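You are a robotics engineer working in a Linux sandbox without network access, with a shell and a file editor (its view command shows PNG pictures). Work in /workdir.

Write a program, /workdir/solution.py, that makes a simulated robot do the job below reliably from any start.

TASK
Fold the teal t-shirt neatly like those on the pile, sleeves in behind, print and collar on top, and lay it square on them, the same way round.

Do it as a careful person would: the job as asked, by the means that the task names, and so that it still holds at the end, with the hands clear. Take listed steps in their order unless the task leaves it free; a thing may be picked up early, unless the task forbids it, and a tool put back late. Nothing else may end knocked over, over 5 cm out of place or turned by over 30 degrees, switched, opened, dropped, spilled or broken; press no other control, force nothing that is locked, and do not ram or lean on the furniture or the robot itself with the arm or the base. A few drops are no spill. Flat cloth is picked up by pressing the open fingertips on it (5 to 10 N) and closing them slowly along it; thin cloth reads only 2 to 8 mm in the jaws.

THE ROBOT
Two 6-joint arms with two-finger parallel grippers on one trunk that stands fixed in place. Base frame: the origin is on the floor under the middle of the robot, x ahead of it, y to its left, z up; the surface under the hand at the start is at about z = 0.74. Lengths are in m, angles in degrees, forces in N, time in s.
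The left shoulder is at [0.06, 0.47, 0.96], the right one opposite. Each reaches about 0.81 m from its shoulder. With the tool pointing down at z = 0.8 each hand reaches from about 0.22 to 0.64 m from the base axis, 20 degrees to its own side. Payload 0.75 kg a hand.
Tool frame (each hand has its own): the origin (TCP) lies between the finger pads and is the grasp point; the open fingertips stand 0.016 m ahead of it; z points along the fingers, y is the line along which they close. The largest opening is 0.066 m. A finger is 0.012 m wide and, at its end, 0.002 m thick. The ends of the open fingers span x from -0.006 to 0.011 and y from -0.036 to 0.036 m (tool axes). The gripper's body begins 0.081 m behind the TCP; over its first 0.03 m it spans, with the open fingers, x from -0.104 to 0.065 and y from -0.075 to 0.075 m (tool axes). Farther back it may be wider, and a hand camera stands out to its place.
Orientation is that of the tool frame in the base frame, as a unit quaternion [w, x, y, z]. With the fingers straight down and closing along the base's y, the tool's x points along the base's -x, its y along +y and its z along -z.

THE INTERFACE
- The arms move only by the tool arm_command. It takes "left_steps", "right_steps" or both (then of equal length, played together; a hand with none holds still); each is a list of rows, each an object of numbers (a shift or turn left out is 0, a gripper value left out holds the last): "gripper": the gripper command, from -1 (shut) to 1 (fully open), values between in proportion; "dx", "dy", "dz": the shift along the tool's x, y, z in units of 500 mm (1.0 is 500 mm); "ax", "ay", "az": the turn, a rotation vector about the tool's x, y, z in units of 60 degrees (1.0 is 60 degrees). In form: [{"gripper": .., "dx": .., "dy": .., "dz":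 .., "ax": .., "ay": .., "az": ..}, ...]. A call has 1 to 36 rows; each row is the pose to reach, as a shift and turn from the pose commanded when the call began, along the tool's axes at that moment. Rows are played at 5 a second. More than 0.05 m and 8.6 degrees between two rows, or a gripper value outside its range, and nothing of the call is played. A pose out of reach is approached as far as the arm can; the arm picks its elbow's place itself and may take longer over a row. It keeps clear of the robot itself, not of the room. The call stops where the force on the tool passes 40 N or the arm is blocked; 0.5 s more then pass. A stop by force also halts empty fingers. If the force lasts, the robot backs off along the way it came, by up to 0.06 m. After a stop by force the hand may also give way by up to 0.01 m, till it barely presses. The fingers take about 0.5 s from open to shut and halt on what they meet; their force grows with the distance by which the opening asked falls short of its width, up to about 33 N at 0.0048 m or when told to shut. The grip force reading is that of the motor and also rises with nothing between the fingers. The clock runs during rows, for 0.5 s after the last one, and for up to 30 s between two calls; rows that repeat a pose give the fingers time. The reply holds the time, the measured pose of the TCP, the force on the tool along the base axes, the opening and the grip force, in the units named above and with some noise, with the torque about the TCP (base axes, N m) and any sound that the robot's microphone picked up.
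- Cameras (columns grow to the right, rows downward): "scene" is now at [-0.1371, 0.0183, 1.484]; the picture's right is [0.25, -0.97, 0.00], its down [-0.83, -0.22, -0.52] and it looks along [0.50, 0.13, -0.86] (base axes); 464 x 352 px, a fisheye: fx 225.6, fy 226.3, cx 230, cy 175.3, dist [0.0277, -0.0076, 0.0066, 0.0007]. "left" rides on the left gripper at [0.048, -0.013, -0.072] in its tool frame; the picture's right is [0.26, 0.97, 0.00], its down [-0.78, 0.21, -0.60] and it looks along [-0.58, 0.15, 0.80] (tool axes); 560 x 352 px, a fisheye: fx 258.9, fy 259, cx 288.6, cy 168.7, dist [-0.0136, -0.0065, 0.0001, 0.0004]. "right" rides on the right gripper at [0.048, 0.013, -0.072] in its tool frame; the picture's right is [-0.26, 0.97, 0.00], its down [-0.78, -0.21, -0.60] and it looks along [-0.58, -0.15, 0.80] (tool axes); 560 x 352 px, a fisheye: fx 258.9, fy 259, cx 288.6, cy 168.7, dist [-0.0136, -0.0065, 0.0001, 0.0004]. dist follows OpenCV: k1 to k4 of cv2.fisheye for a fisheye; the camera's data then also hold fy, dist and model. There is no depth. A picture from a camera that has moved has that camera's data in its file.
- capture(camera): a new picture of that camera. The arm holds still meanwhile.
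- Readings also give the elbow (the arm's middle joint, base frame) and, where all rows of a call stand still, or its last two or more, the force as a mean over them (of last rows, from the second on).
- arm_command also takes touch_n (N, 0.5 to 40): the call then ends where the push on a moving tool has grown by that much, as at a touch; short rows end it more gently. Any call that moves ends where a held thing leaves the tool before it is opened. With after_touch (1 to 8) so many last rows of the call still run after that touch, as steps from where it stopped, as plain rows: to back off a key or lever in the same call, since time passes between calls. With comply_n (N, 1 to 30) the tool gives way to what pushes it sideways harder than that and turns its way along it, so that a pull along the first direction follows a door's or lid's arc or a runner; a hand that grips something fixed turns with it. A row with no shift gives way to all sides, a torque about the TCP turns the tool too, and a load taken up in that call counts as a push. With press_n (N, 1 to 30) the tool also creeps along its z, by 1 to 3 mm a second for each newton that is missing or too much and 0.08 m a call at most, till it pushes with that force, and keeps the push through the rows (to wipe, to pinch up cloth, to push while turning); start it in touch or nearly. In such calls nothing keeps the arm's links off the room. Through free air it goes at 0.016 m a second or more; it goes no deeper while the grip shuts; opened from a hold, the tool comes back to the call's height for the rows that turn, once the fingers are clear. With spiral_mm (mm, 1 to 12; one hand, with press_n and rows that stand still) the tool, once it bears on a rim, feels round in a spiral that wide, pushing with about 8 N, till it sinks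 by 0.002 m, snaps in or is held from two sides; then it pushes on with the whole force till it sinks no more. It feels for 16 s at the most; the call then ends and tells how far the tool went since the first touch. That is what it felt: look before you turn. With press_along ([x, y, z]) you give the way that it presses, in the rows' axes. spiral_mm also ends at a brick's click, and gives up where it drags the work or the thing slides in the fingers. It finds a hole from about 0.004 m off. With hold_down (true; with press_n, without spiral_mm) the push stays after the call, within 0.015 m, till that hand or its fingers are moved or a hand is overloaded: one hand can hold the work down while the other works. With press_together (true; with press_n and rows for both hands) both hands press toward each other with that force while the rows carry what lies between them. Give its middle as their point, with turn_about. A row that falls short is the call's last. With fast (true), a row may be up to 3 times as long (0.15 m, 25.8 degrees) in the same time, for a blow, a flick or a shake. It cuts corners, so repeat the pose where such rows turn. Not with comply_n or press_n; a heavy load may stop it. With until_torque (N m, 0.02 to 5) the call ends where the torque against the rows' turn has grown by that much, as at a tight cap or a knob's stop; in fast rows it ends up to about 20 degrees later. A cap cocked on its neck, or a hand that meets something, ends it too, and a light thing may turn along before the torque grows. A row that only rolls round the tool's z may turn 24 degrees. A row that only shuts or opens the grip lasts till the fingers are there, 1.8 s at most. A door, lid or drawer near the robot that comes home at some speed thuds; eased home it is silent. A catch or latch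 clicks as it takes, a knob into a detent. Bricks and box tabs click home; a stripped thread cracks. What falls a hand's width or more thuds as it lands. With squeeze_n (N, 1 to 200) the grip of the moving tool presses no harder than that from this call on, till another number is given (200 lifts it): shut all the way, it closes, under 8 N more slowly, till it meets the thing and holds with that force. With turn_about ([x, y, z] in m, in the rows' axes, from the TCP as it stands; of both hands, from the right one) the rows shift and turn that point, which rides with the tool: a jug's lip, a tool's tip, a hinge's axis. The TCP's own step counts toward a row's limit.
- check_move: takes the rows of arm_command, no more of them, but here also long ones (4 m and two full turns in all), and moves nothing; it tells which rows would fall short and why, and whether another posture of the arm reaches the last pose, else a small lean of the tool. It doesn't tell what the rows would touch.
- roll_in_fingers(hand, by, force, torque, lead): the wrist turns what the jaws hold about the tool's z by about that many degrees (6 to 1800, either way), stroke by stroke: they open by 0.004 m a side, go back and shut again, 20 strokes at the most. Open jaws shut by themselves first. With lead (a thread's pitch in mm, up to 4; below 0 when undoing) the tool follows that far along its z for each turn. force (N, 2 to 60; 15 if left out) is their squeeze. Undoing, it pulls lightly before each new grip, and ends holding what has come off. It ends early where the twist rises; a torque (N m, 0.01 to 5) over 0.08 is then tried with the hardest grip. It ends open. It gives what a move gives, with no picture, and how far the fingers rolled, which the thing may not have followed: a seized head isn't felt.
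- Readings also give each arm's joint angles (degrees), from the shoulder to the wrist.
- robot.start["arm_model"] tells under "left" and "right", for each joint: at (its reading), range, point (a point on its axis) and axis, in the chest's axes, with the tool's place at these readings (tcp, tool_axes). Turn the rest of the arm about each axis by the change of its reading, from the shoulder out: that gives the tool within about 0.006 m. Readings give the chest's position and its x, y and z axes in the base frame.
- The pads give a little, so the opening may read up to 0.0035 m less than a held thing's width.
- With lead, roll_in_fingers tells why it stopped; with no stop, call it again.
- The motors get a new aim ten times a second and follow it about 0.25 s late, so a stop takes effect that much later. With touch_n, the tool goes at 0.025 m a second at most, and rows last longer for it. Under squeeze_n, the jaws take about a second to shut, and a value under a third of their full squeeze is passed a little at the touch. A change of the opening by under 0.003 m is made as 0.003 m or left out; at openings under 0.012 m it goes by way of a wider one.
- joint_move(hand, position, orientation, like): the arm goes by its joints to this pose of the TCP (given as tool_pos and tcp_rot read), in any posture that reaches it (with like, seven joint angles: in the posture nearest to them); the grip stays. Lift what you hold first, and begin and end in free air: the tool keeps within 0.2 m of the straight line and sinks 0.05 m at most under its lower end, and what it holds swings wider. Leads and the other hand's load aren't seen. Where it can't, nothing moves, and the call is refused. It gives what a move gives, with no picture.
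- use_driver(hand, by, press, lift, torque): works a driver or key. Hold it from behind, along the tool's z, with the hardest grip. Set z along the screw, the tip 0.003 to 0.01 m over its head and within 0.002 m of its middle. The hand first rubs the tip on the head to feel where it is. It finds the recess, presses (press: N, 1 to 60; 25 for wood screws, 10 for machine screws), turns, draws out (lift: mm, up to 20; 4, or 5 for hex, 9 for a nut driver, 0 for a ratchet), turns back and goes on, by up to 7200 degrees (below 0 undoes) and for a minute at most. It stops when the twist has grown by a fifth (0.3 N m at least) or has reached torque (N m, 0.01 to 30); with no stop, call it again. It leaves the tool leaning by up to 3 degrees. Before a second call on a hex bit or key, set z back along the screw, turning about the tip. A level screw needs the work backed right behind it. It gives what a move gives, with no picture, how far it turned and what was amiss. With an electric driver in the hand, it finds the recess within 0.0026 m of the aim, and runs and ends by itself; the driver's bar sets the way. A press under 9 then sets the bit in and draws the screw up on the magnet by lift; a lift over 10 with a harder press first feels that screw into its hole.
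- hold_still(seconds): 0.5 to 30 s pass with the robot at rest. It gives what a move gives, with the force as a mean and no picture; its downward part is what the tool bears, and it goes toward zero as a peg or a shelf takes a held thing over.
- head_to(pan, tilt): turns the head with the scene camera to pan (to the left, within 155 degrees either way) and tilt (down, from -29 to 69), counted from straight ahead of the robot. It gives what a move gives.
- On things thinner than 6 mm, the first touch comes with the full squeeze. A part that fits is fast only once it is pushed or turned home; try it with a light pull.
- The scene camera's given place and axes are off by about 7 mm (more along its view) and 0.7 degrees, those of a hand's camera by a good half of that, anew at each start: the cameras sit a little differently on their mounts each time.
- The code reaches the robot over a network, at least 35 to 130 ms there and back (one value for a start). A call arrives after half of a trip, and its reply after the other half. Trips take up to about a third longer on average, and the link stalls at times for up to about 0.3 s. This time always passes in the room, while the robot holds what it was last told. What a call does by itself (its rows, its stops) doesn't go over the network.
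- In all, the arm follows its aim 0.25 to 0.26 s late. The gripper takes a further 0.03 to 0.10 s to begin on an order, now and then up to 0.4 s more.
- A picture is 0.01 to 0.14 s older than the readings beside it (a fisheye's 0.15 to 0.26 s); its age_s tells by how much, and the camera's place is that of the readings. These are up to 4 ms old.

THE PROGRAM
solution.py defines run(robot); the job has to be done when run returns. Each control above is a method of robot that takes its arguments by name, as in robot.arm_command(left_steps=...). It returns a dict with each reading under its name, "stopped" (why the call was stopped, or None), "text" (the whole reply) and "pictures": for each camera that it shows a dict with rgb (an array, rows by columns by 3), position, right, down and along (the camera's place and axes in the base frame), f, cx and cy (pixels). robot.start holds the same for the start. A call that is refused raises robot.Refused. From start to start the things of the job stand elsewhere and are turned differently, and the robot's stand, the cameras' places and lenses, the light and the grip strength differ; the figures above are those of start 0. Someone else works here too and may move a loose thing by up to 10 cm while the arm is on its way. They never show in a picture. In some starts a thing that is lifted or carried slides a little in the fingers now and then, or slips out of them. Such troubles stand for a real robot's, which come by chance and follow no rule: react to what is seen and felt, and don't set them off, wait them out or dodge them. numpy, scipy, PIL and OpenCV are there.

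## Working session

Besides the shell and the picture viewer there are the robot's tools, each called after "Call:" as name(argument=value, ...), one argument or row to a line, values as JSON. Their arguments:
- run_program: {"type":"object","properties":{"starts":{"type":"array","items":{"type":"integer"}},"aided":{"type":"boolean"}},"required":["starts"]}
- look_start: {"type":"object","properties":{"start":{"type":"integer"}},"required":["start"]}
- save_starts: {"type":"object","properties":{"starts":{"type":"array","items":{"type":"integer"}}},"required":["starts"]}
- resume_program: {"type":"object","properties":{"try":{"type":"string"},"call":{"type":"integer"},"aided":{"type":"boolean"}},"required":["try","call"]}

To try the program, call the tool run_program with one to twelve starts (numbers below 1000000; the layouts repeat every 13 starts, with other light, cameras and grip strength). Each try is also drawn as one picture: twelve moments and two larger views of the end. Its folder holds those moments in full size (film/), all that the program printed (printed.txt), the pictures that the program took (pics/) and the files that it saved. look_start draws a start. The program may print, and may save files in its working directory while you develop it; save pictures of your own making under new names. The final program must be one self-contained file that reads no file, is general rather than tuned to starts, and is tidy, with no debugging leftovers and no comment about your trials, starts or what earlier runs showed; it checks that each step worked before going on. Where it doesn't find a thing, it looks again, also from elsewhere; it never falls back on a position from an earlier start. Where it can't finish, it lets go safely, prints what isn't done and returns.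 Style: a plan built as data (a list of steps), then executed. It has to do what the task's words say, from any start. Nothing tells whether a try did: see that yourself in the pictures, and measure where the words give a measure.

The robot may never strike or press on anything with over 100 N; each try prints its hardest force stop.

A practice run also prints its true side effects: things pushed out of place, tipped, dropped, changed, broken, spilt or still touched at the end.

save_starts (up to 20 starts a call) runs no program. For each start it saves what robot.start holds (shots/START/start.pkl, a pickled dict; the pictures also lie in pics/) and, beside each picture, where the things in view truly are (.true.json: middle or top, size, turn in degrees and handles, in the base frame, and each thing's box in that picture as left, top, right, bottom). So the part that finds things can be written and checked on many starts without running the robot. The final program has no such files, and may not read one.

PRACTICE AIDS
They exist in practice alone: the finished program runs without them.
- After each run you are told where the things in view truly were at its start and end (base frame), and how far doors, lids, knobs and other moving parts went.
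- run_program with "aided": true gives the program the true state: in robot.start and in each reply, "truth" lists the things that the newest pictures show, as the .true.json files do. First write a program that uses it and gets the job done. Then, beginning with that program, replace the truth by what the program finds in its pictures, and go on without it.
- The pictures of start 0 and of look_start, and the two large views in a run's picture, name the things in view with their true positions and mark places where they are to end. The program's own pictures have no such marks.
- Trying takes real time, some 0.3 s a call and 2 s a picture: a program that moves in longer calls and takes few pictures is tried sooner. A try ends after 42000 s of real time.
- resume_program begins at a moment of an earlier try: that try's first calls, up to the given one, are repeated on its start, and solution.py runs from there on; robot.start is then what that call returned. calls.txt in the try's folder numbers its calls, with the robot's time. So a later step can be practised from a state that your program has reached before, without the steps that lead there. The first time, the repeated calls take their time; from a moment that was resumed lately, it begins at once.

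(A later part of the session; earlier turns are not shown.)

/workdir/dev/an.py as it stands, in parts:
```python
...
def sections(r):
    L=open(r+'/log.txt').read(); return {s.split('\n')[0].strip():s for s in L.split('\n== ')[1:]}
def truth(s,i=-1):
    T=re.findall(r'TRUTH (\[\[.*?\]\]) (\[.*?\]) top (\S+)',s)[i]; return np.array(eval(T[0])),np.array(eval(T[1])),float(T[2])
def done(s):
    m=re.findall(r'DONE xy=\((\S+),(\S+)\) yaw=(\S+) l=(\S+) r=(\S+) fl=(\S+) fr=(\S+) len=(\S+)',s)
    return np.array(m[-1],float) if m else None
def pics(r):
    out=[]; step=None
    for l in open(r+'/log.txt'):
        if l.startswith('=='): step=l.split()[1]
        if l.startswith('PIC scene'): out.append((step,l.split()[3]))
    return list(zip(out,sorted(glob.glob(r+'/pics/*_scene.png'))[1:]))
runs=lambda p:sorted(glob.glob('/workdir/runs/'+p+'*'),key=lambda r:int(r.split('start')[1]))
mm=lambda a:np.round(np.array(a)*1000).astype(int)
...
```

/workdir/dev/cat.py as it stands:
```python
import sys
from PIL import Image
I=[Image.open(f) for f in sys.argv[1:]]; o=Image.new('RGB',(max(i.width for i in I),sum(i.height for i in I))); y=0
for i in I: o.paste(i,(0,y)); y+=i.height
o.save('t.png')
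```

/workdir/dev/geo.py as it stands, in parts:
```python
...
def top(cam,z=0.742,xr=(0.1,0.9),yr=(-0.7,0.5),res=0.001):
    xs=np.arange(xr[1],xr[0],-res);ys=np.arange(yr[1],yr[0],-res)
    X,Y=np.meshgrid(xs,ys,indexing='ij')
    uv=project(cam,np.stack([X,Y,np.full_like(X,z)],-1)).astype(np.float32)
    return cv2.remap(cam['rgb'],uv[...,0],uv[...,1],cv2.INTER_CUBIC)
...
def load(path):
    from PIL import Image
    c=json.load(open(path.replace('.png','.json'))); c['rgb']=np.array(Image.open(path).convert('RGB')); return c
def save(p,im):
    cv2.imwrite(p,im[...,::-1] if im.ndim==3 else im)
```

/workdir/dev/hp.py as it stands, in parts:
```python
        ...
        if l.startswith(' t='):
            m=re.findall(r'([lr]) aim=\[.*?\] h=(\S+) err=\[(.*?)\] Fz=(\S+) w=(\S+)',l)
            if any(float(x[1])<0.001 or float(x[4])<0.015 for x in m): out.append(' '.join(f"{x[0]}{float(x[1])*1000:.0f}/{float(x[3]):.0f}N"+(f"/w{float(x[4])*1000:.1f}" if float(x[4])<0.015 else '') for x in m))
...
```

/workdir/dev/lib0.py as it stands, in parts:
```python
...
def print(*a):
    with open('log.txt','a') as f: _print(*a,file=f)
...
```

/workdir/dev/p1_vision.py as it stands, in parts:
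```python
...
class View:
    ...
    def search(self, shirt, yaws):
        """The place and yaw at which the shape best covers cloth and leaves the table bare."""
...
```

Call:
run_program(
  starts=[325,326,327,328,329,330,331,332,334,335,336,337],
  aided=true,
)

```text
start 325: the program ran to its end; ended at 148 s after 89 calls; force stops 0; side effects: none; picture: runs/025_start325/film.png
truly, at the start (base frame, m): teal t-shirt middle [0.423, 0.035, 0.742], its own corners (two of the hem, then the upper outer ends) [[0.192, 0.142, 0.742], [0.252, -0.153, 0.742], [0.567, -0.171, 0.743], [0.476, 0.281, 0.743]], the middle of its top edge [0.599, 0.071, 0.742], 100% lying open; folded teal t-shirt middle [0.344, -0.401, 0.791], turned -78.0 degrees; folded teal t-shirt middle [0.343, -0.392, 0.77], turned -76.0 degrees; folded teal t-shirt middle [0.34, -0.399, 0.75], turned -79.0 degrees
truly, at the end (base frame, m): teal t-shirt middle [0.338, -0.411, 0.813], its own corners (two of the hem, then the upper outer ends) [[0.417, -0.381, 0.809], [0.415, -0.432, 0.811], [0.327, -0.432, 0.807], [0.383, -0.445, 0.821]], the middle of its top edge [0.435, -0.383, 0.803], 28% lying open; folded teal t-shirt middle [0.344, -0.401, 0.791], turned -78.0 degrees; folded teal t-shirt middle [0.343, -0.392, 0.77], turned -76.0 degrees; folded teal t-shirt middle [0.34, -0.399, 0.75], turned -79.0 degrees
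The shirt lies folded on the pile.

start 326: the program ran to its end; ended at 160 s after 94 calls; force stops 0; side effects: none; picture: runs/025_start326/film.png
truly, at the start (base frame, m): teal t-shirt middle [0.453, 0.061, 0.742], its own corners (two of the hem, then the upper outer ends) [[0.244, 0.206, 0.742], [0.252, -0.095, 0.742], [0.56, -0.166, 0.743], [0.547, 0.294, 0.743]], the middle of its top edge [0.633, 0.066, 0.742], 100% lying open; folded teal t-shirt middle [0.348, -0.386, 0.791], turned -84.0 degrees; folded teal t-shirt middle [0.348, -0.378, 0.77], turned -83.0 degrees; folded teal t-shirt middle [0.343, -0.385, 0.75], turned -86.0 degrees
truly, at the end (base frame, m): teal t-shirt middle [0.338, -0.382, 0.813], its own corners (two of the hem, then the upper outer ends) [[0.426, -0.331, 0.806], [0.41, -0.41, 0.812], [0.325, -0.364, 0.806], [0.368, -0.418, 0.822]], the middle of its top edge [0.437, -0.374, 0.803], 27% lying open; folded teal t-shirt middle [0.348, -0.386, 0.791], turned -84.0 degrees; folded teal t-shirt middle [0.348, -0.378, 0.77], turned -83.0 degrees; folded teal t-shirt middle [0.343, -0.385, 0.75], turned -86.0 degrees
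The shirt lies folded on the pile.

start 327: the program ran to its end; ended at 142 s after 86 calls; force stops 0; side effects: none; picture: runs/025_start327/film.png
truly, at the start (base frame, m): teal t-shirt middle [0.423, 0.016, 0.742], its own corners (two of the hem, then the upper outer ends) [[0.241, 0.195, 0.742], [0.198, -0.103, 0.742], [0.49, -0.226, 0.743], [0.556, 0.23, 0.743]], the middle of its top edge [0.601, -0.01, 0.742], 100% lying open; folded teal t-shirt middle [0.357, -0.362, 0.791], turned -79.0 degrees; folded teal t-shirt middle [0.357, -0.353, 0.77], turned -77.0 degrees; folded teal t-shirt middle [0.353, -0.361, 0.75], turned -80.0 degrees
truly, at the end (base frame, m): teal t-shirt middle [0.353, -0.362, 0.813], its own corners (two of the hem, then the upper outer ends) [[0.438, -0.324, 0.809], [0.42, -0.355, 0.812], [0.349, -0.372, 0.809], [0.396, -0.399, 0.818]], the middle of its top edge [0.444, -0.333, 0.811], 26% lying open; folded teal t-shirt middle [0.357, -0.362, 0.791], turned -79.0 degrees; folded teal t-shirt middle [0.357, -0.353, 0.77], turned -77.0 degrees; folded teal t-shirt middle [0.353, -0.361, 0.75], turned -80.0 degrees
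The shirt lies folded on the pile.

start 328: the program ran to its end; ended at 184 s after 101 calls; force stops 0; side effects: none; picture: runs/025_start328/film.png
truly, at the start (base frame, m): teal t-shirt middle [0.474, -0.041, 0.742], its own corners (two of the hem, then the upper outer ends) [[0.275, 0.117, 0.742], [0.263, -0.184, 0.742], [0.566, -0.275, 0.743], [0.583, 0.185, 0.743]], the middle of its top edge [0.654, -0.048, 0.742], 100% lying open; folded teal t-shirt middle [0.453, -0.484, 0.791], turned -112.0 degrees; folded teal t-shirt middle [0.453, -0.48, 0.77], turned -111.0 degrees; folded teal t-shirt middle [0.445, -0.484, 0.75], turned -114.0 degrees
truly, at the end (base frame, m): teal t-shirt middle [0.455, -0.484, 0.813], its own corners (two of the hem, then the upper outer ends) [[0.542, -0.488, 0.808], [0.517, -0.562, 0.811], [0.437, -0.484, 0.806], [0.475, -0.524, 0.818]], the middle of its top edge [0.542, -0.527, 0.817], 28% lying open; folded teal t-shirt middle [0.453, -0.484, 0.791], turned -112.0 degrees; folded teal t-shirt middle [0.453, -0.48, 0.77], turned -111.0 degrees; folded teal t-shirt middle [0.445, -0.484, 0.75], turned -114.0 degrees
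The shirt lies folded on the pile.

start 329: the program ran to its end; ended at 160 s after 96 calls; force stops 0; side effects: none; picture: runs/025_start329/film.png
truly, at the start (base frame, m): teal t-shirt middle [0.495, -0.087, 0.742], its own corners (two of the hem, then the upper outer ends) [[0.26, 0.011, 0.742], [0.332, -0.282, 0.742], [0.648, -0.286, 0.743], [0.538, 0.161, 0.743]], the middle of its top edge [0.67, -0.044, 0.742], 100% lying open; folded teal t-shirt middle [0.367, -0.467, 0.791], turned -102.0 degrees; folded teal t-shirt middle [0.368, -0.462, 0.77], turned -101.0 degrees; folded teal t-shirt middle [0.36, -0.467, 0.75], turned -104.0 degrees
truly, at the end (base frame, m): teal t-shirt middle [0.35, -0.469, 0.814], its own corners (two of the hem, then the upper outer ends) [[0.435, -0.467, 0.815], [0.395, -0.517, 0.815], [0.333, -0.476, 0.808], [0.354, -0.532, 0.818]], the middle of its top edge [0.441, -0.495, 0.803], 26% lying open; folded teal t-shirt middle [0.367, -0.467, 0.791], turned -102.0 degrees; folded teal t-shirt middle [0.367, -0.462, 0.77], turned -101.0 degrees; folded teal t-shirt middle [0.36, -0.467, 0.75], turned -104.0 degrees
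The shirt lies folded on the pile.

start 330: the program ran to its end; ended at 148 s after 89 calls; force stops 0; side effects: none; picture: runs/025_start330/film.png
truly, at the start (base frame, m): teal t-shirt middle [0.484, 0.015, 0.742], its own corners (two of the hem, then the upper outer ends) [[0.344, 0.227, 0.742], [0.24, -0.056, 0.743], [0.5, -0.236, 0.743], [0.658, 0.197, 0.743]], the middle of its top edge [0.654, -0.047, 0.742], 100% lying open; folded teal t-shirt middle [0.38, -0.409, 0.791], turned -60.0 degrees; folded teal t-shirt middle [0.376, -0.408, 0.77], turned -59.0 degrees; folded teal t-shirt middle [0.375, -0.414, 0.75], turned -61.0 degrees
truly, at the end (base frame, m): teal t-shirt middle [0.377, -0.394, 0.812], its own corners (two of the hem, then the upper outer ends) [[0.427, -0.295, 0.798], [0.474, -0.368, 0.816], [0.365, -0.384, 0.806], [0.418, -0.406, 0.815]], the middle of its top edge [0.457, -0.353, 0.814], 30% lying open; folded teal t-shirt middle [0.38, -0.41, 0.791], turned -60.0 degrees; folded teal t-shirt middle [0.376, -0.408, 0.77], turned -59.0 degrees; folded teal t-shirt middle [0.375, -0.414, 0.75], turned -61.0 degrees
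The shirt lies folded on the pile.

start 331: the program ran to its end; ended at 150 s after 87 calls; force stops 0; side effects: none; picture: runs/025_start331/film.png
truly, at the start (base frame, m): teal t-shirt middle [0.426, -0.061, 0.742], its own corners (two of the hem, then the upper outer ends) [[0.225, 0.095, 0.742], [0.216, -0.206, 0.742], [0.52, -0.294, 0.743], [0.534, 0.166, 0.743]], the middle of its top edge [0.606, -0.066, 0.742], 100% lying open; folded teal t-shirt middle [0.366, -0.437, 0.791], turned -110.0 degrees; folded teal t-shirt middle [0.365, -0.433, 0.77], turned -109.0 degrees; folded teal t-shirt middle [0.357, -0.437, 0.75], turned -111.0 degrees
truly, at the end (base frame, m): teal t-shirt middle [0.374, -0.43, 0.813], its own corners (two of the hem, then the upper outer ends) [[0.478, -0.407, 0.807], [0.459, -0.462, 0.811], [0.386, -0.411, 0.806], [0.391, -0.482, 0.816]], the middle of its top edge [0.46, -0.458, 0.814], 30% lying open; folded teal t-shirt middle [0.366, -0.437, 0.791], turned -110.0 degrees; folded teal t-shirt middle [0.365, -0.433, 0.77], turned -109.0 degrees; folded teal t-shirt middle [0.357, -0.437, 0.75], turned -111.0 degrees
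The shirt lies folded on the pile.

start 332: the program ran to its end; ended at 161 s after 97 calls; force stops 0; side effects: none; picture: runs/025_start332/film.png
truly, at the start (base frame, m): teal t-shirt middle [0.441, -0.047, 0.742], its own corners (two of the hem, then the upper outer ends) [[0.215, 0.069, 0.742], [0.262, -0.228, 0.742], [0.577, -0.259, 0.743], [0.504, 0.196, 0.743]], the middle of its top edge [0.619, -0.019, 0.742], 100% lying open; folded teal t-shirt middle [0.346, -0.446, 0.791], turned -72.0 degrees; folded teal t-shirt middle [0.344, -0.437, 0.77], turned -71.0 degrees; folded teal t-shirt middle [0.341, -0.445, 0.75], turned -73.0 degrees
truly, at the end (base frame, m): teal t-shirt middle [0.342, -0.455, 0.814], its own corners (two of the hem, then the upper outer ends) [[0.418, -0.408, 0.816], [0.403, -0.494, 0.817], [0.353, -0.427, 0.806], [0.37, -0.487, 0.814]], the middle of its top edge [0.436, -0.434, 0.804], 27% lying open; folded teal t-shirt middle [0.346, -0.446, 0.791], turned -72.0 degrees; folded teal t-shirt middle [0.344, -0.437, 0.77], turned -71.0 degrees; folded teal t-shirt middle [0.341, -0.445, 0.75], turned -73.0 degrees
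The shirt lies folded on the pile.

start 334: the program ran to its end; ended at 148 s after 85 calls; force stops 0; side effects: none; picture: runs/025_start334/film.png
truly, at the start (base frame, m): teal t-shirt middle [0.433, -0.076, 0.742], its own corners (two of the hem, then the upper outer ends) [[0.212, 0.051, 0.742], [0.246, -0.249, 0.742], [0.559, -0.293, 0.743], [0.507, 0.165, 0.743]], the middle of its top edge [0.612, -0.055, 0.742], 100% lying open; folded teal t-shirt middle [0.321, -0.411, 0.791], turned -86.0 degrees; folded teal t-shirt middle [0.321, -0.403, 0.77], turned -84.0 degrees; folded teal t-shirt middle [0.316, -0.411, 0.75], turned -87.0 degrees
truly, at the end (base frame, m): teal t-shirt middle [0.331, -0.421, 0.813], its own corners (two of the hem, then the upper outer ends) [[0.409, -0.39, 0.808], [0.408, -0.442, 0.814], [0.339, -0.399, 0.806], [0.369, -0.46, 0.823]], the middle of its top edge [0.428, -0.425, 0.814], 26% lying open; folded teal t-shirt middle [0.32, -0.411, 0.791], turned -86.0 degrees; folded teal t-shirt middle [0.321, -0.403, 0.77], turned -85.0 degrees; folded teal t-shirt middle [0.316, -0.411, 0.75], turned -87.0 degrees
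The shirt lies folded on the pile.

start 335: the program ran to its end; ended at 167 s after 97 calls; force stops 0; side effects: none; picture: runs/025_start335/film.png
truly, at the start (base frame, m): teal t-shirt middle [0.428, 0.04, 0.742], its own corners (two of the hem, then the upper outer ends) [[0.189, 0.127, 0.742], [0.275, -0.162, 0.742], [0.591, -0.152, 0.743], [0.46, 0.29, 0.743]], the middle of its top edge [0.601, 0.092, 0.742], 100% lying open; folded teal t-shirt middle [0.351, -0.337, 0.791], turned -114.0 degrees; folded teal t-shirt middle [0.35, -0.333, 0.77], turned -113.0 degrees; folded teal t-shirt middle [0.342, -0.337, 0.75], turned -116.0 degrees
truly, at the end (base frame, m): teal t-shirt middle [0.352, -0.333, 0.814], its own corners (two of the hem, then the upper outer ends) [[0.46, -0.325, 0.808], [0.407, -0.374, 0.809], [0.335, -0.344, 0.812], [0.357, -0.375, 0.826]], the middle of its top edge [0.442, -0.364, 0.812], 26% lying open; folded teal t-shirt middle [0.351, -0.337, 0.791], turned -114.0 degrees; folded teal t-shirt middle [0.35, -0.333, 0.77], turned -113.0 degrees; folded teal t-shirt middle [0.342, -0.337, 0.75], turned -116.0 degrees
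The shirt lies folded on the pile.

start 336: the program crashed; ended at 149 s after 86 calls; force stops 0; side effects: none; picture: runs/025_start336/film.png
truly, at the start (base frame, m): teal t-shirt middle [0.502, -0.089, 0.742], its own corners (two of the hem, then the upper outer ends) [[0.292, 0.056, 0.742], [0.301, -0.245, 0.742], [0.609, -0.316, 0.743], [0.596, 0.144, 0.743]], the middle of its top edge [0.682, -0.084, 0.742], 100% lying open; folded teal t-shirt middle [0.517, -0.494, 0.791], turned -90.0 degrees; folded teal t-shirt middle [0.518, -0.49, 0.77], turned -89.0 degrees; folded teal t-shirt middle [0.513, -0.496, 0.75], turned -92.0 degrees
truly, at the end (base frame, m): teal t-shirt middle [0.514, -0.498, 0.814], its own corners (two of the hem, then the upper outer ends) [[0.594, -0.48, 0.809], [0.574, -0.499, 0.81], [0.535, -0.497, 0.808], [0.54, -0.545, 0.82]], the middle of its top edge [0.612, -0.501, 0.804], 26% lying open; folded teal t-shirt middle [0.516, -0.494, 0.791], turned -90.0 degrees; folded teal t-shirt middle [0.518, -0.49, 0.77], turned -89.0 degrees; folded teal t-shirt middle [0.513, -0.496, 0.75], turned -92.0 degrees
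The shirt lies folded on the pile.
Traceback (most recent call last):
  File "solution.py", line 1070, in run
    if STEP[0]=='draw_on_pile': overview(JOBS[-1],'final')
                                ~~~~~~~~^^^^^^^^^^^^^^^^^^
  File "solution.py", line 1080, in overview
    job.arms.move({'left':p},step=0.045); snap(job.robot,'left',f'side')
    ~~~~~~~~~~~~~^^^^^^^^^^^^^^^^^^^^^^^
  File "solution.py", line 474, in move
    self.play(rows[first:first + 36])
    ~~~~~~~~~^^^^^^^^^^^^^^^^^^^^^^^^
  File "solution.py", line 1034, in play
    _play(s,rows)
    ~~~~~^^^^^^^^
  File "solution.py", line 485, in play
    raise Trouble(self.reply["stopped"] or short[0])
<run_path>.Trouble: left hand out of reach, approached as far as the arm can: row 2 (row 2: the arm can't take that pose from this posture; short by 0.008 m and 1.0 degrees)

start 337: the program ran to its end; ended at 151 s after 87 calls; force stops 0; side effects: none; picture: runs/025_start337/film.png
truly, at the start (base frame, m): teal t-shirt middle [0.401, 0.07, 0.742], its own corners (two of the hem, then the upper outer ends) [[0.198, 0.224, 0.742], [0.194, -0.077, 0.742], [0.498, -0.162, 0.743], [0.505, 0.298, 0.743]], the middle of its top edge [0.581, 0.067, 0.742], 100% lying open; folded teal t-shirt middle [0.337, -0.327, 0.791], turned -72.0 degrees; folded teal t-shirt middle [0.335, -0.318, 0.77], turned -71.0 degrees; folded teal t-shirt middle [0.332, -0.326, 0.75], turned -73.0 degrees
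truly, at the end (base frame, m): teal t-shirt middle [0.336, -0.334, 0.813], its own corners (two of the hem, then the upper outer ends) [[0.406, -0.288, 0.809], [0.409, -0.343, 0.809], [0.349, -0.31, 0.807], [0.381, -0.353, 0.813]], the middle of its top edge [0.424, -0.291, 0.808], 28% lying open; folded teal t-shirt middle [0.337, -0.327, 0.791], turned -72.0 degrees; folded teal t-shirt middle [0.335, -0.318, 0.77], turned -71.0 degrees; folded teal t-shirt middle [0.332, -0.326, 0.75], turned -73.0 degrees
The shirt lies folded on the pile.
```

```bash
cd /workdir/dev; RES=0.00075 H=0.135 python3 fin2.py 025 4; cp t.png t2.png; python3 - <<'E'
import glob,cv2,numpy as np
ims=[]
for r in sorted(glob.glob('../runs/025*')):
    f=sorted(glob.glob(r+'/pics/*_left.png'))[1]; im=cv2.imread(f)[::-1,::-1][130:352,70:450].copy(); im=np.clip(im*(225/np.percentile(im,97)),0,255).astype(np.uint8); cv2.putText(im,r[-3:],(3,14),0,0.5,(0,0,255)); ims.append(im)
cv2.imwrite('t3.png',np.vstack([np.hstack(ims[i:i+4]) for i in (0,4,8)]))
E
```

```text
325 off [17 -7] pile [186 171] L [78 83 89] R [-85 -87 -85] u [ 94 -89] top 33 open 0.28
326 off [-8 17] pile [185 170] L [91 91 92] R [-75 -77 -74] u [ 94 -86] top 35 open 0.27
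327 off [-13  -9] pile [185 169] L [82 90 97] R [-68 -70 -71] u [100 -80] top 34 open 0.26
328 off [-14   3] pile [187 170] L [91 93 95] R [-78 -83 -80] u [103 -82] top 38 open 0.28
329 off [-10   2] pile [185 169] L [82 83 85] R [-75 -82 -83] u [ 86 -92] top 39 open 0.26
330 off [-8  9] pile [186 171] L [101 109 118] R [-75 -74 -74] u [112 -77] top 34 open 0.3
331 off [  0 -20] pile [186 169] L [ 94 103 112] R [-80 -83 -77] u [104 -82] top 35 open 0.3
332 off [0 8] pile [184 169] L [90 82 85] R [-81 -86 -92] u [103 -80] top 37 open 0.27
334 off [-23 -12] pile [188 171] L [79 81 85] R [-84 -87 -90] u [109 -83] top 37 open 0.26
335 off [-10   4] pile [182 167] L [87 89 94] R [-67 -71 -73] u [100 -78] top 37 open 0.26
336 off [-13  -2] pile [182 167] L [82 81 82] R [-69 -79 -80] u [ 99 -78] top 38 open 0.26
337 off [11 -2] pile [194 177] L [87 92 94] R [-91 -89 -92] u [ 98 -94] top 33 open 0.28
```

View /workdir/dev/t2.png

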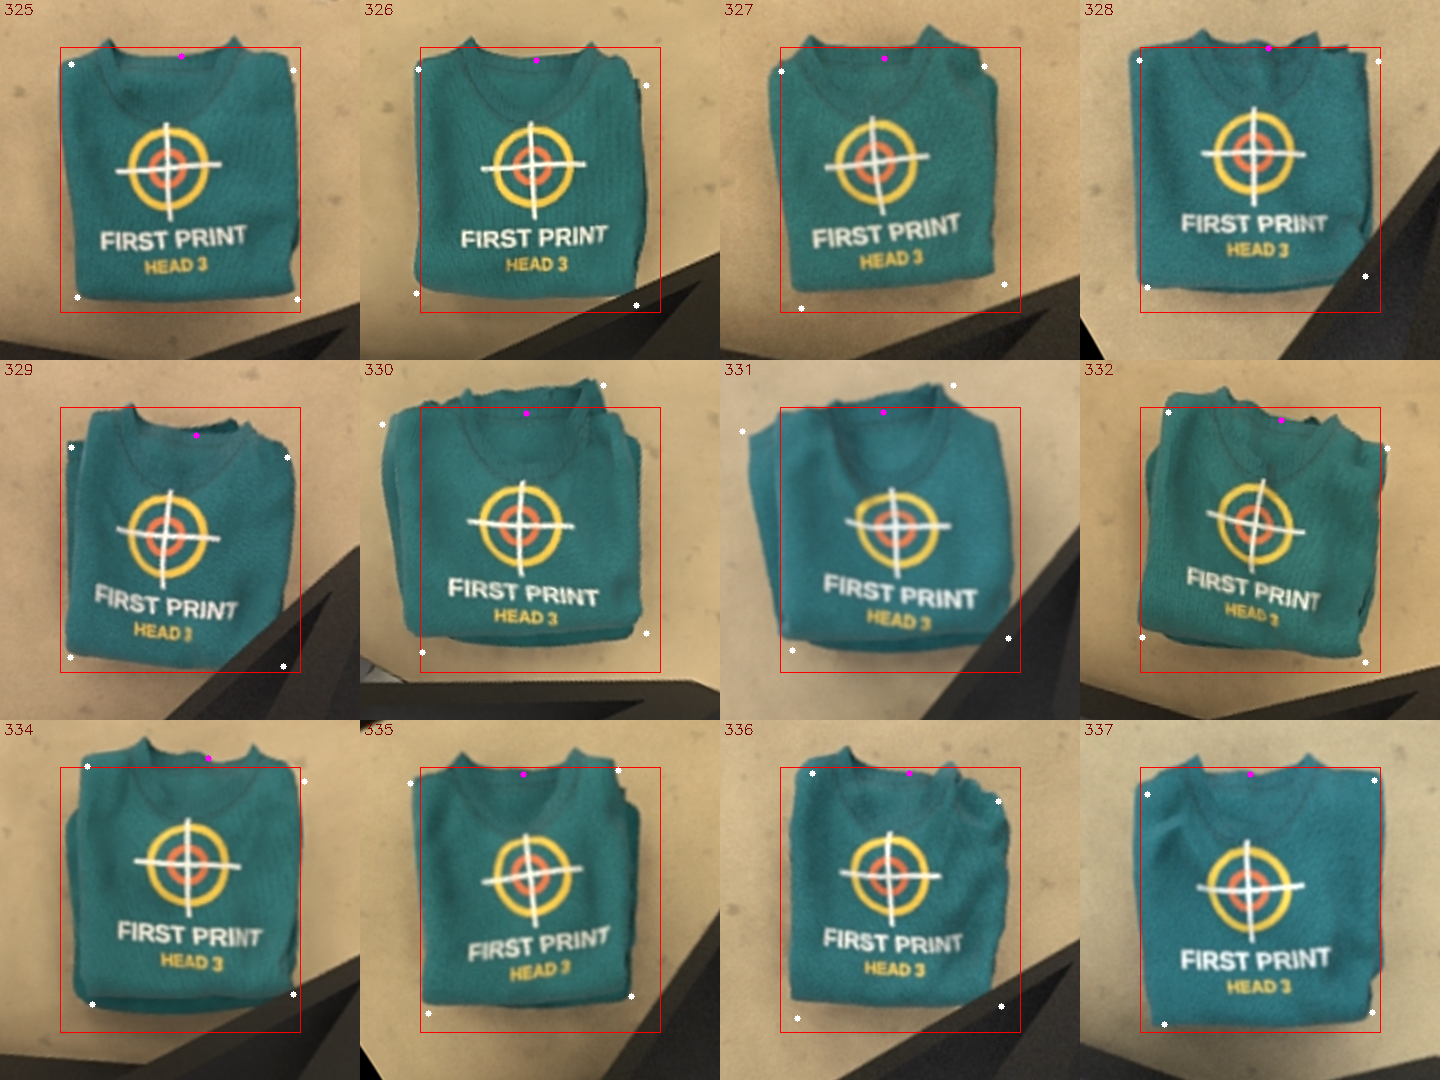

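View /workdir/dev/t3.png

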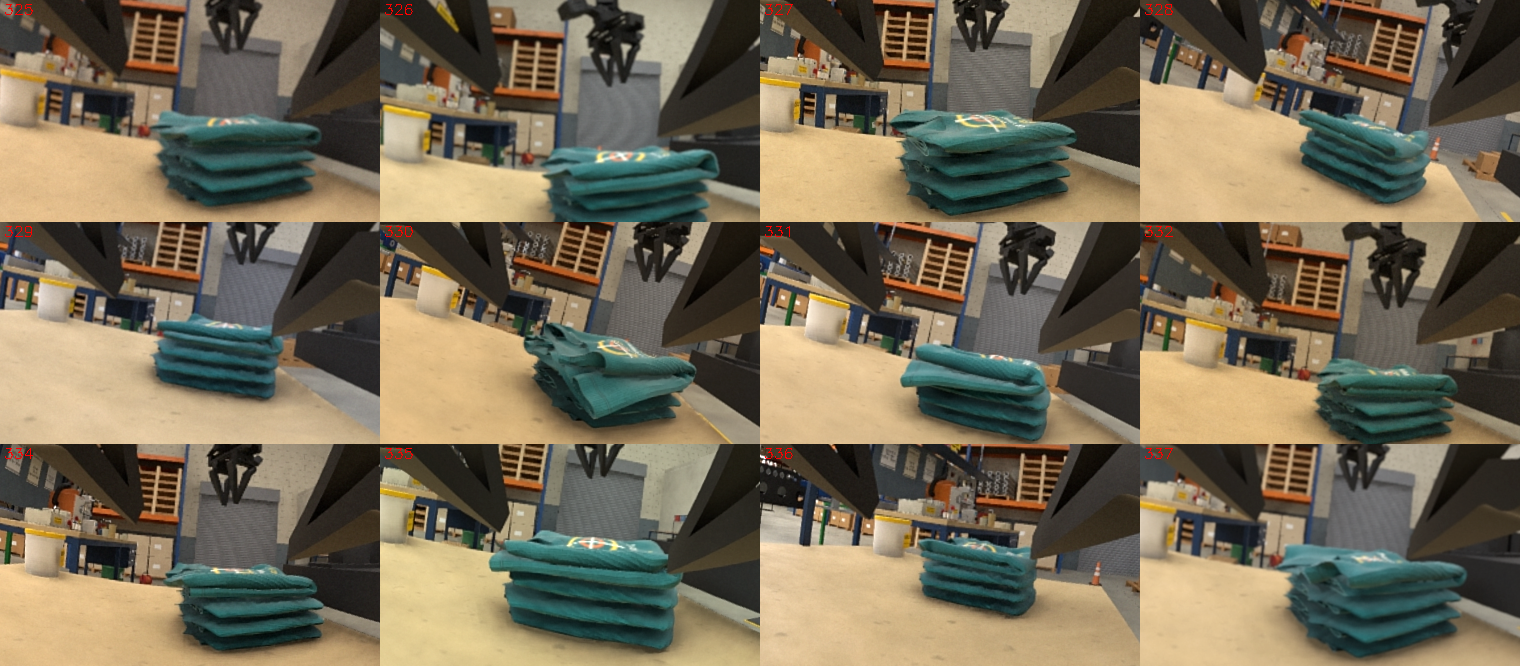

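```bash
cd /workdir/dev; cat nk.py; cat an.py | head -30; python3 nk.py 020; python3 nk.py 025
```

```text
import re,sys,numpy as np
from an import *
hd=lambda a:np.array([np.cos(np.radians(a)),np.sin(np.radians(a))])
# neck relative to hem corners' middle (u beyond hem, v to the left) per stage
for r in [r for p in sys.argv[1:] for r in runs(p)]:
    S=sections(r); out=[r.split('start')[1]]; v0=None
    for k in ('turn_strip','fold_half','bring_to_pile','draw_on_pile'):
        d=done(S.get(k,''))
        if d is None: continue
        c,n,z=truth(S[k]); a=d[2]-(180 if k=='turn_strip' else 0)
        if k=='draw_on_pile': a=float(re.findall(r'PILE \S+ \S+ (\S+)',open(r+'/log.txt').read())[-1])
        q=(n-(c[0]+c[1])/2)[:2]; u=q@hd(a); v=q@hd(a+90)
        if v0 is None: v0=v; out+=['strip',mm(d[:2]),d[2],'w',mm(2*d[3]),'fl',d[5],'v0',mm(v)]; continue
        out+=['|',k[:6],mm([u,v-v0]),'z',mm(z-(0.801 if k=='draw_on_pile' else 0.742))]
        if k=='fold_half': out+=['fit',mm(d[:2]),d[2],mm([2*d[3],d[7]])]
    print(*out)
import glob,re,sys,numpy as np
np.set_printoptions(suppress=True,linewidth=200)
def sections(r):
    L=open(r+'/log.txt').read(); return {s.split('\n')[0].strip():s for s in L.split('\n== ')[1:]}
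def truth(s,i=-1):
    T=re.findall(r'TRUTH (\[\[.*?\]\]) (\[.*?\]) top (\S+)',s)[i]; return np.array(eval(T[0])),np.array(eval(T[1])),float(T[2])
def done(s):
    m=re.findall(r'DONE xy=\((\S+),(\S+)\) yaw=(\S+) l=(\S+) r=(\S+) fl=(\S+) fr=(\S+) len=(\S+)',s)
    return np.array(m[-1],float) if m else None
def pics(r):
    out=[]; step=None
    for l in open(r+'/log.txt'):
        if l.startswith('=='): step=l.split()[1]
        if l.startswith('PIC scene'): out.append((step,l.split()[3]))
    return list(zip(out,sorted(glob.glob(r+'/pics/*_scene.png'))[1:]))
runs=lambda p:sorted(glob.glob('/workdir/runs/'+p+'*'),key=lambda r:int(r.split('start')[1]))
mm=lambda a:np.round(np.array(a)*1000).astype(int)
if __name__=='__main__':
  for r in runs(sys.argv[1]):
    S=sections(r); out=[r.split('start')[1]]
    for name in ('expect_flat_shirt','turn_shirt'):
        c,n,_=truth(S[name]); d=done(S[name]); ctr=((c[0]+c[1])/2+n)[:2]/2
        out+=[name[:4],'err',mm(d[:2]-ctr)]
    out+=['true',mm(ctr),d[2]]
    d=done(S['flip_over']); out+=['flip',mm(d[:2]),d[2],mm(d[[4,6]])]
    d=done(S['fold_side']); out+=['strip',mm(d[[3,5]]),mm(truth(S['fold_side'])[2]-.742)]
    for k in ('turn_strip','fold_half','bring_to_pile'):
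        d=done(S.get(k,''))
        if d is not None: out+=[k[:6],mm(d[:2]),d[2],mm(d[[3,5 if k=='turn_strip' else 7]])]
    print(*out)
143 strip [434  -5] 179.0 w 162 fl -0.028 v0 -2 | fold_h [23 15] z 40 fit [549  -8] -5.1 [176 176] | bring_ [22 15] z 38 | draw_o [16  5] z 41
144 strip [438  -2] 178.1 w 158 fl -0.028 v0 5 | fold_h [15 18] z 55 fit [561   4] -14.6 [180 164] | bring_ [16 18] z 44 | draw_o [7 4] z 40
145 strip [442  -1] 179.6 w 154 fl -0.012 v0 -10 | fold_h [13 13] z 47 fit [552   2] -3.8 [172 167] | bring_ [14 13] z 44 | draw_o [ 5 -1] z 39
146 strip [429   7] 175.7 w 160 fl -0.038 v0 -7 | fold_h [ 7 13] z 43 fit [542   7] -12.0 [180 165] | bring_ [ 8 13] z 42 | draw_o [-1  1] z 39
147 strip [440  -1] 179.1 w 152 fl -0.003 v0 3 | fold_h [38 19] z 35 fit [571   6] -2.9 [180 173] | bring_ [38 20] z 36 | draw_o [30  4] z 39
148 strip [436  -5] 177.3 w 156 fl -0.025 v0 12 | fold_h [23  8] z 50 fit [544  -8] -9.1 [178 158] | bring_ [19  8] z 47 | draw_o [11 -1] z 38
149 strip [442  -1] 178.9 w 152 fl -0.005 v0 2 | fold_h [39  2] z 43 fit [565   4] -0.7 [166 175] | bring_ [38  2] z 42 | draw_o [34 -9] z 36
150 strip [457 -57] 170.7 w 150 fl -0.01 v0 10 | fold_h [10 14] z 36 fit [568   4] -8.3 [170 161] | bring_ [10 14] z 35 | draw_o [-3 -8] z 31
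151 strip [440  -5] 177.9 w 152 fl -0.004 v0 12 | fold_h [33 11] z 34 fit [563  -2] -3.3 [166 175] | bring_ [33 11] z 35 | draw_o [23  0] z 35
153
154 strip [440  -4] 182.2 w 154 fl -0.023 v0 9 | fold_h [23 13] z 31 fit [562   8] -7.3 [172 157] | bring_ [24 12] z 31 | draw_o [16  4] z 33
155 strip [442  -1] 182.5 w 156 fl 0.021 v0 1 | fold_h [35  8] z 39 fit [556  15] 3.1 [168 174] | bring_ [34  8] z 38 | draw_o [27 -4] z 36
325 strip [445  -4] 179.2 w 156 fl -0.008 v0 29 | fold_h [25  1] z 32 fit [562   3] -2.0 [172 166] | bring_ [24 -1] z 32 | draw_o [ 23 -10] z 33
326 strip [440   2] 178.5 w 156 fl -0.018 v0 8 | fold_h [24 11] z 35 fit [559   8] -6.4 [176 165] | bring_ [26 11] z 35 | draw_o [ 19 -14] z 35
327 strip [441   5] 183.7 w 150 fl 0.013 v0 5 | fold_h [19  6] z 38 fit [556  18] 5.8 [158 172] | bring_ [18  5] z 36 | draw_o [16 -1] z 34
328 strip [439  -4] 175.4 w 156 fl -0.015 v0 -3 | fold_h [20 16] z 37 fit [556  -7] -10.3 [186 164] | bring_ [20 17] z 37 | draw_o [12  6] z 38
329 strip [438  -7] 179.8 w 146 fl -0.014 v0 6 | fold_h [30  7] z 43 fit [563  -4] -1.0 [156 168] | bring_ [28  7] z 40 | draw_o [26 -4] z 39
330 strip [433   2] 178.6 w 162 fl -0.034 v0 -4 | fold_h [14 11] z 36 fit [550   5] -9.0 [180 167] | bring_ [13  8] z 36 | draw_o [ -5 -17] z 34
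331 strip [433  -4] 180.1 w 158 fl -0.028 v0 4 | fold_h [21 11] z 34 fit [551  -1] -2.9 [170 174] | bring_ [20  9] z 34 | draw_o [  0 -29] z 35
332 strip [446   1] 177.9 w 150 fl -0.006 v0 10 | fold_h [39  3] z 45 fit [570  10] -11.6 [170 162] | bring_ [38  2] z 42 | draw_o [30 -1] z 37
334 strip [446   4] 179.3 w 152 fl -0.017 v0 -6 | fold_h [21  6] z 36 fit [558   7] -0.9 [164 165] | bring_ [20  5] z 36 | draw_o [19 -4] z 37
335 strip [441  -5] 177.0 w 154 fl -0.003 v0 -1 | fold_h [14  9] z 37 fit [549  -9] -5.3 [170 170] | bring_ [15  4] z 36 | draw_o [14 -9] z 37
336 strip [441   0] 182.7 w 146 fl 0.01 v0 -1 | fold_h [29 -3] z 42 fit [558  13] 1.0 [156 169] | bring_ [29 -2] z 39 | draw_o [ 28 -11] z 38
337 strip [439  -7] 183.7 w 158 fl -0.002 v0 10 | fold_h [27 21] z 35 fit [556   7] 5.8 [174 180] | bring_ [25 22] z 35 | draw_o [23  8] z 33
```

```bash
cd /workdir/dev; cat pk.py | head -30; H=0.13 RES=0.0021 python3 pk.py 025 12 fold_half:look:fold_half; cp t.png t2.png;  H=0.13 RES=0.0021 python3 pk.py 025 12 bring_to_pile:look:bring_to_pile; python3 cat.py t2.png t.png; ls
```

```text
import sys,glob,os,re
from geo import *
from an import pics,sections,done,runs
# pk.py RUN cols step:tag:refstep ... : pictures about the fitted shirt of refstep, in its axes
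res=float(os.environ.get('RES',0.0014)); h=float(os.environ.get('H',0.15)); ims=[]; cols=int(sys.argv[2])
for r in runs(sys.argv[1]):
    if os.environ.get('S') and r.split('start')[1] not in os.environ['S'].split(','): continue
    P=pics(r); S=sections(r)
    for spec in sys.argv[3:]:
        s,t,ref=spec.split(':'); fs=[f for k,f in P if k==(s,t)]; g=np.arange(h,-h,-res); z=0.76
        if ref=='pile':
            m=re.findall(r'PILE (\S+) (\S+) (\S+)',open(r+'/log.txt').read()); d=np.array(m[-1],float); z=0.82
        else: d=done(S.get(ref,''))
        if d is None or not fs: ims.append(np.zeros((len(g),len(g),3),np.uint8)); continue
        cor=np.array(re.search(r'cor \[\s*(\S+)\s+(\S+?)\s*\]',S['turn_shirt'].split('DONE')[-1]).groups(),float)
        a=np.radians(d[2]); u=np.array([np.cos(a),np.sin(a),0]); v=np.array([-u[1],u[0],0]); c=load(fs[-1])
        uv=project(c,np.array([*(d[:2]-cor),z])+g[:,None,None]*u+g[None,:,None]*v).astype(np.float32); im=cv2.remap(c['rgb'],uv[...,0],uv[...,1],cv2.INTER_CUBIC)
        im=np.clip(im*(250/np.percentile(im,97)),0,255).astype(np.uint8)
        for su in (-1,1):
            for sv in (-1,1): cv2.drawMarker(im,(int((h-sv*0.09)/res),int((h-su*0.1)/res)),(255,0,0),cv2.MARKER_CROSS,6)
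        cv2.putText(im,r.split('start')[1],(3,14),0,0.5,(120,0,0)); ims.append(im)
while len(ims)%cols: ims.append(ims[0]*0)
save('/workdir/dev/t.png',np.vstack([np.hstack(ims[i:i+cols]) for i in range(0,len(ims),cols)]))
all.png
an.py
ca.py
cat.py
cl.py
cu.py
cu2.py
du.py
e1.py
e2.py
e3.py
e4.py
e5.py
e6.py
e7.py
fin.py
fin2.py
fu.py
geo.py
hp.py
hs.py
hw.py
lib0.py
log.txt
mk.sh
mock.py
mock2.py
multi.py
nk.py
old12
old14
old15
old16
old18
old19
old20
old24
p0_head.py
p1_vision.py
p2_motion.py
p3_old_tuck.py
p3_steps.py
pe.py
pf.py
pk.py
reach.py
sc.py
sc2.py
sheet.py
sl.py
st.py
su.py
sv.py
t.png
t2.png
t3.png
t4.png
t5.png
tab.py
tc.py
tcol.py
tf.py
tfin.py
tfin2.py
tl.py
tm.py
tm2.py
tmask.py
to.py
to2.py
tops.py
tp.py
tp2.py
tq.py
tv1.py
tv2.py
tw.py
v0.py
v10.py
v13.py
v14.py
v15.py
v16.py
v17.py
v18.py
v19.py
v20.py
v21.py
v22.py
v25.py
w10.py
w9.py
wbase.py
wd.py
wdev.py
x1.py
```

```bash
cd /workdir/dev; cat > dr.py <<'E'
import re,sys,numpy as np
from an import *
hd=lambda a:np.array([np.cos(np.radians(a)),np.sin(np.radians(a))])
# the draw: bite width, corner offset, shear, closed-loop error, end place of middle / neck / hem in the pile's axes
for r in [r for p in sys.argv[1:] for r in runs(p)]:
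    S=sections(r); L=open(r+'/log.txt').read()
    if 'draw_on_pile' not in S or 'DONE' not in S['draw_on_pile']: continue
    D=S['draw_on_pile']; x,y,a=map(float,re.findall(r'PILE (\S+) (\S+) (\S+)',L)[-1]); R=np.array([hd(a),hd(a+90)])
    w=[float(v) for v in re.findall(r' w=(\S+)',D)]; w=[v for v in w if v<0.02]; fz=re.findall(r'err=\[(.*?)\] Fz=(\S+) w=0\.00',D)[0]
    d=done(S['bring_to_pile']); c0,n0,_=truth(S['bring_to_pile']); Rb=np.array([hd(d[2]),hd(d[2]+90)]); q0=Rb@(n0-c0[:2].mean(0))[:2]
    c,n,_=truth(D); q=R@(n-c[:2].mean(0))[:2]; mid=np.array(eval(re.findall(r'mid (\[.*?\])',D)[-1]))
    co=re.findall(r'corner \[(.*?)\] \[(.*?)\]',D)[-1]; pe=re.findall(r'perr \[(.*?)\] (\S+)',D)
    print(r.split('start')[1],'bite',[round(v*1e3,1) for v in w[:2]],'Fz',fz[1],'cor',mm(Rb@np.array(co[1].split(),float)),'yaw',round(d[2]-a),'shear',mm(q-q0),'perr',*[f"{mm(R@np.array(p.split(),float))}{float(t):.0f}" for p,t in pe[:2]],'mid',mm(R@(mid[:2]-[x,y])),'neck',mm(R@(n[:2]-[x,y])),'hem',mm(R@(c[:2].mean(0)[:2]-[x,y])),'pile',round(a))
E
python3 dr.py 020 025
```

```text
143 bite [4.6, 4.6] Fz 11.8 cor [15 -3] yaw 8 shear [ -6 -10] perr [ 6 33]3 [-9 11]6 mid [-9  1] neck [89  4] hem [73  1] pile 12
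144 bite [7.6, 6.8] Fz 13.2 cor [9 4] yaw 11 shear [ -9 -14] perr [ 7 26]19 [-7  8]17 mid [-10  -6] neck [86  1] hem [79 -7] pile 6
145 bite [6.3, 5.9] Fz 10.7 cor [13  5] yaw 11 shear [ -9 -14] perr [ 7 18]2 [0 6]-2 mid [-1  1] neck [ 91 -16] hem [86 -5] pile 11
146 bite [7.0, 6.7] Fz 9.0 cor [18 12] yaw 12 shear [ -8 -12] perr [ 7 20]-0 [0 8]1 mid [-9  8] neck [82  1] hem [82  7] pile -22
147 bite [7.0, 6.7] Fz 9.8 cor [11 12] yaw 10 shear [ -8 -15] perr [16 18]-3 [4 2]0 mid [-5 -1] neck [91 -3] hem [ 61 -11] pile -12
148 bite [2.5, 2.5] Fz 10.1 cor [22 -4] yaw 8 shear [-8 -8] perr [28 26]-6 [ 4 -4]-3 mid [-4 -6] neck [ 90 -15] hem [ 78 -26] pile 30
149 bite [6.0, 4.5] Fz 10.1 cor [14  7] yaw 8 shear [ -5 -11] perr [18 27]6 [2 0]3 mid [-16  -4] neck [86 -4] hem [53  3] pile -20
150 bite [5.3, 3.7] Fz 14.6 cor [10 -4] yaw 11 shear [-13 -22] perr [ 0 28]4 [-11  13]5 mid [-10   9] neck [75 14] hem [78 12] pile 18
151 bite [5.8, 5.3] Fz 10.8 cor [ 8 -1] yaw 6 shear [-10 -10] perr [18 31]-5 [0 2]1 mid [ -8 -11] neck [90 -9] hem [ 67 -21] pile 19
154 bite [5.9, 3.1] Fz 9.2 cor [10  0] yaw 11 shear [-9 -9] perr [15 34]1 [-3 12]5 mid [-9  2] neck [88 11] hem [72 -2] pile 0
155 bite [7.2, 6.7] Fz 10.7 cor [17  3] yaw 10 shear [ -7 -12] perr [15 23]1 [2 4]1 mid [-8  2] neck [87  2] hem [60  5] pile 18
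325 bite [5.3, 4.4] Fz 13.3 cor [11 -4] yaw 10 shear [ 0 -9] perr [15 25]1 [2 2]4 mid [-8 -9] neck [93 -1] hem [ 69 -20] pile 12
326 bite [6.8, 6.5] Fz 12.8 cor [12  0] yaw 10 shear [ -7 -25] perr [16 18]1 [4 2]1 mid [-10   5] neck [90  3] hem [71  8] pile 6
327 bite [6.5, 6.0] Fz 10.2 cor [13 -1] yaw 9 shear [-3 -6] perr [ 7 16]9 [1 4]9 mid [-4  1] neck [91 12] hem [75  8] pile 11
328 bite [7.6, 7.1] Fz 9.7 cor [18 12] yaw 10 shear [ -7 -11] perr [23 11]2 [14 -3]2 mid [2 1] neck [99 -7] hem [86 -9] pile -22
329 bite [5.6, 4.5] Fz 12.7 cor [15  3] yaw 8 shear [ -2 -11] perr [11 26]0 [-4  4]1 mid [-16  -5] neck [ 78 -12] hem [ 52 -14] pile -12
330 bite [1.9, 1.9] Fz 12.1 cor [ 17 -14] yaw 13 shear [-18 -26] perr [ 8 18]-1 [-4  8]-2 mid [ 5 14] neck [95 10] hem [100  32] pile 30
331 bite [1.9, 1.5] Fz 11.3 cor [12  2] yaw 14 shear [-20 -37] perr [28 24]3 [ 4 -6]3 mid [5 9] neck [96 12] hem [95 37] pile -20
332 bite [6.2, 6.0] Fz 12.8 cor [12 -6] yaw 2 shear [-8 -4] perr [16 22]-6 [2 4]-2 mid [-7 -7] neck [ 89 -16] hem [ 60 -25] pile 18
334 bite [5.9, 5.6] Fz 10.5 cor [7 5] yaw 7 shear [ -1 -10] perr [28  4]-3 [ 20 -10]-2 mid [  9 -11] neck [106 -21] hem [ 87 -11] pile 4
335 bite [7.5, 7.3] Fz 11.1 cor [11 11] yaw 14 shear [ -1 -12] perr [10  2]9 [11 -2]11 mid [-1  4] neck [94 12] hem [80 22] pile -24
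336 bite [6.3, 6.1] Fz 9.5 cor [13  1] yaw 6 shear [-1 -9] perr [21 18]4 [10  2]1 mid [-3 -4] neck [95 -7] hem [67  5] pile 0
337 bite [7.3, 6.9] Fz 11.3 cor [12  3] yaw 7 shear [ -2 -14] perr [18 20]5 [4 1]7 mid [-3 -6] neck [94  7] hem [ 71 -11] pile 18
```

View /workdir/dev/t.png

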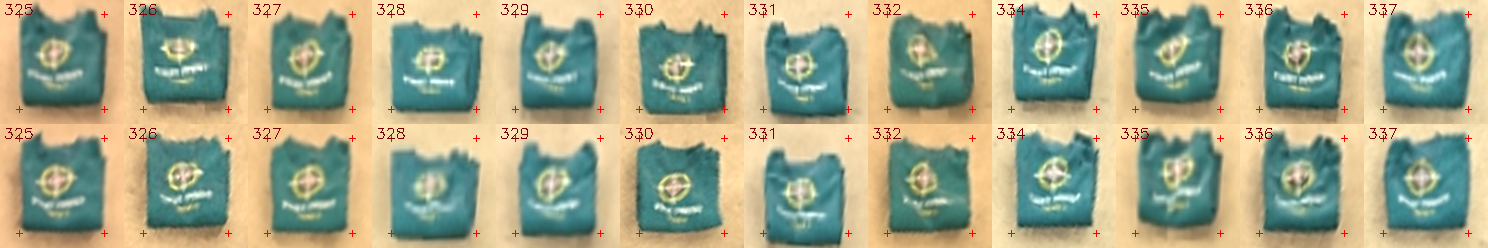

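```bash
cd /workdir/dev; python3 - <<'E'
import glob,cv2,numpy as np,re
from an import *
from geo import *
ims=[]
for s in (330,331,148,328,337,326):
    r=glob.glob(f'/workdir/runs/02*_start{s}')[0]; P=pics(r); D=sections(r)['draw_on_pile']
    co=np.array(re.findall(r'corner \[(.*?)\]',D)[-1].split(),float); col=[]
    cor=np.array(re.search(r'cor \[\s*(\S+)\s+(\S+?)\s*\]',sections(r)['turn_shirt'].split('DONE')[-1]).groups(),float); co=co-cor
    for k in (('bring_to_pile','look'),('draw_on_pile','hover')):
        f=[f for kk,f in P if kk==k][-1]; im=top(load(f),0.742,(co[0]-0.07,co[0]+0.13),(co[1]-0.09,co[1]+0.11),0.0008)[:249,:249]
        im=np.clip(im*(260/np.percentile(im,97)),0,255).astype(np.uint8); cv2.drawMarker(im,(int(0.11/0.0008),int(0.13/0.0008)),(255,0,0),cv2.MARKER_CROSS,9); cv2.putText(im,str(s),(3,14),0,0.5,(120,0,0)); col.append(im)
    ims.append(np.vstack(col)); print(s,*[re.sub(r'aim=\[.*?\] ','',l)[9:] for l in D.split('\n') if l.startswith(' t=')][:7],sep=' |')
save('t.png',np.hstack(ims))
E
```

```text
330 |r h=0.021 err=[3 3 8] Fz=3.7 w=0.0548 |r h=-0.001 err=[3 5 8] Fz=3.9 w=0.0548 |r h=-0.005 err=[3 5 7] Fz=4.0 w=0.0548 |r h=-0.009 err=[3 5 9] Fz=9.2 w=0.0548 |r h=-0.006 err=[ 6  0 11] Fz=12.1 w=0.0019 |r h=0.087 err=[4 6 2] Fz=2.7 w=0.0019 |r h=0.075 err=[3 6 2] Fz=4.0 w=0.0019
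331 |r h=0.021 err=[3 0 6] Fz=4.2 w=0.0536 |r h=-0.001 err=[ 5 -1  6] Fz=4.0 w=0.0536 |r h=-0.005 err=[4 0 5] Fz=3.7 w=0.0536 |r h=-0.009 err=[5 0 7] Fz=6.3 w=0.0536 |r h=-0.013 err=[ 5  0 11] Fz=13.1 w=0.054 |r h=-0.010 err=[ 6 -3 10] Fz=11.3 w=0.0019 |r h=0.087 err=[8 3 3] Fz=3.5 w=0.0015
148 |r h=0.021 err=[3 2 7] Fz=3.6 w=0.0537 |r h=-0.001 err=[3 3 6] Fz=3.1 w=0.0537 |r h=-0.005 err=[3 3 6] Fz=3.9 w=0.0537 |r h=-0.009 err=[3 3 9] Fz=13.0 w=0.054 |r h=-0.006 err=[ 6  1 10] Fz=10.1 w=0.0025 |r h=0.087 err=[1 7 2] Fz=3.0 w=0.0025 |r h=0.075 err=[2 8 1] Fz=3.8 w=0.0025
328 |r h=0.020 err=[-2 -2 -2] Fz=3.9 w=0.0659 |r h=-0.002 err=[ 5 -1 13] Fz=11.5 w=0.0659 |r h=0.000 err=[ 4 20 11] Fz=4.7 w=0.0659 |l h=0.150 err=[-2 -1 -2] Fz=-0.6 w=0.0403 r h=0.200 err=[ 2  4 -1] Fz=0.3 w=0.0395 |r h=0.020 err=[-2 -1 -2] Fz=4.6 w=0.0659 |r h=-0.002 err=[ 5 -1 13] Fz=11.0 w=0.0659 |r h=0.000 err=[ 6 16 11] Fz=5.7 w=0.0659
337 |r h=0.021 err=[3 1 9] Fz=4.0 w=0.0551 |r h=-0.001 err=[5 3 8] Fz=4.2 w=0.0551 |r h=-0.005 err=[4 3 7] Fz=3.3 w=0.0551 |r h=-0.009 err=[4 3 8] Fz=7.2 w=0.0553 |r h=-0.012 err=[ 4  4 11] Fz=11.7 w=0.0555 |r h=-0.009 err=[ 6  4 13] Fz=11.3 w=0.0073 |r h=0.087 err=[3 5 2] Fz=2.8 w=0.0069
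326 |r h=0.020 err=[2 2 2] Fz=2.7 w=0.0635 |r h=-0.002 err=[ 3  4 11] Fz=6.3 w=0.0635 |r h=0.000 err=[-6  9  9] Fz=6.8 w=0.0635 |l h=0.150 err=[3 0 0] Fz=-0.2 w=0.0409 r h=0.200 err=[ 1  1 -1] Fz=0.2 w=0.0397 |r h=0.021 err=[2 2 8] Fz=3.6 w=0.0536 |r h=-0.001 err=[4 5 9] Fz=3.3 w=0.0536 |r h=-0.005 err=[3 4 8] Fz=4.4 w=0.0536
```

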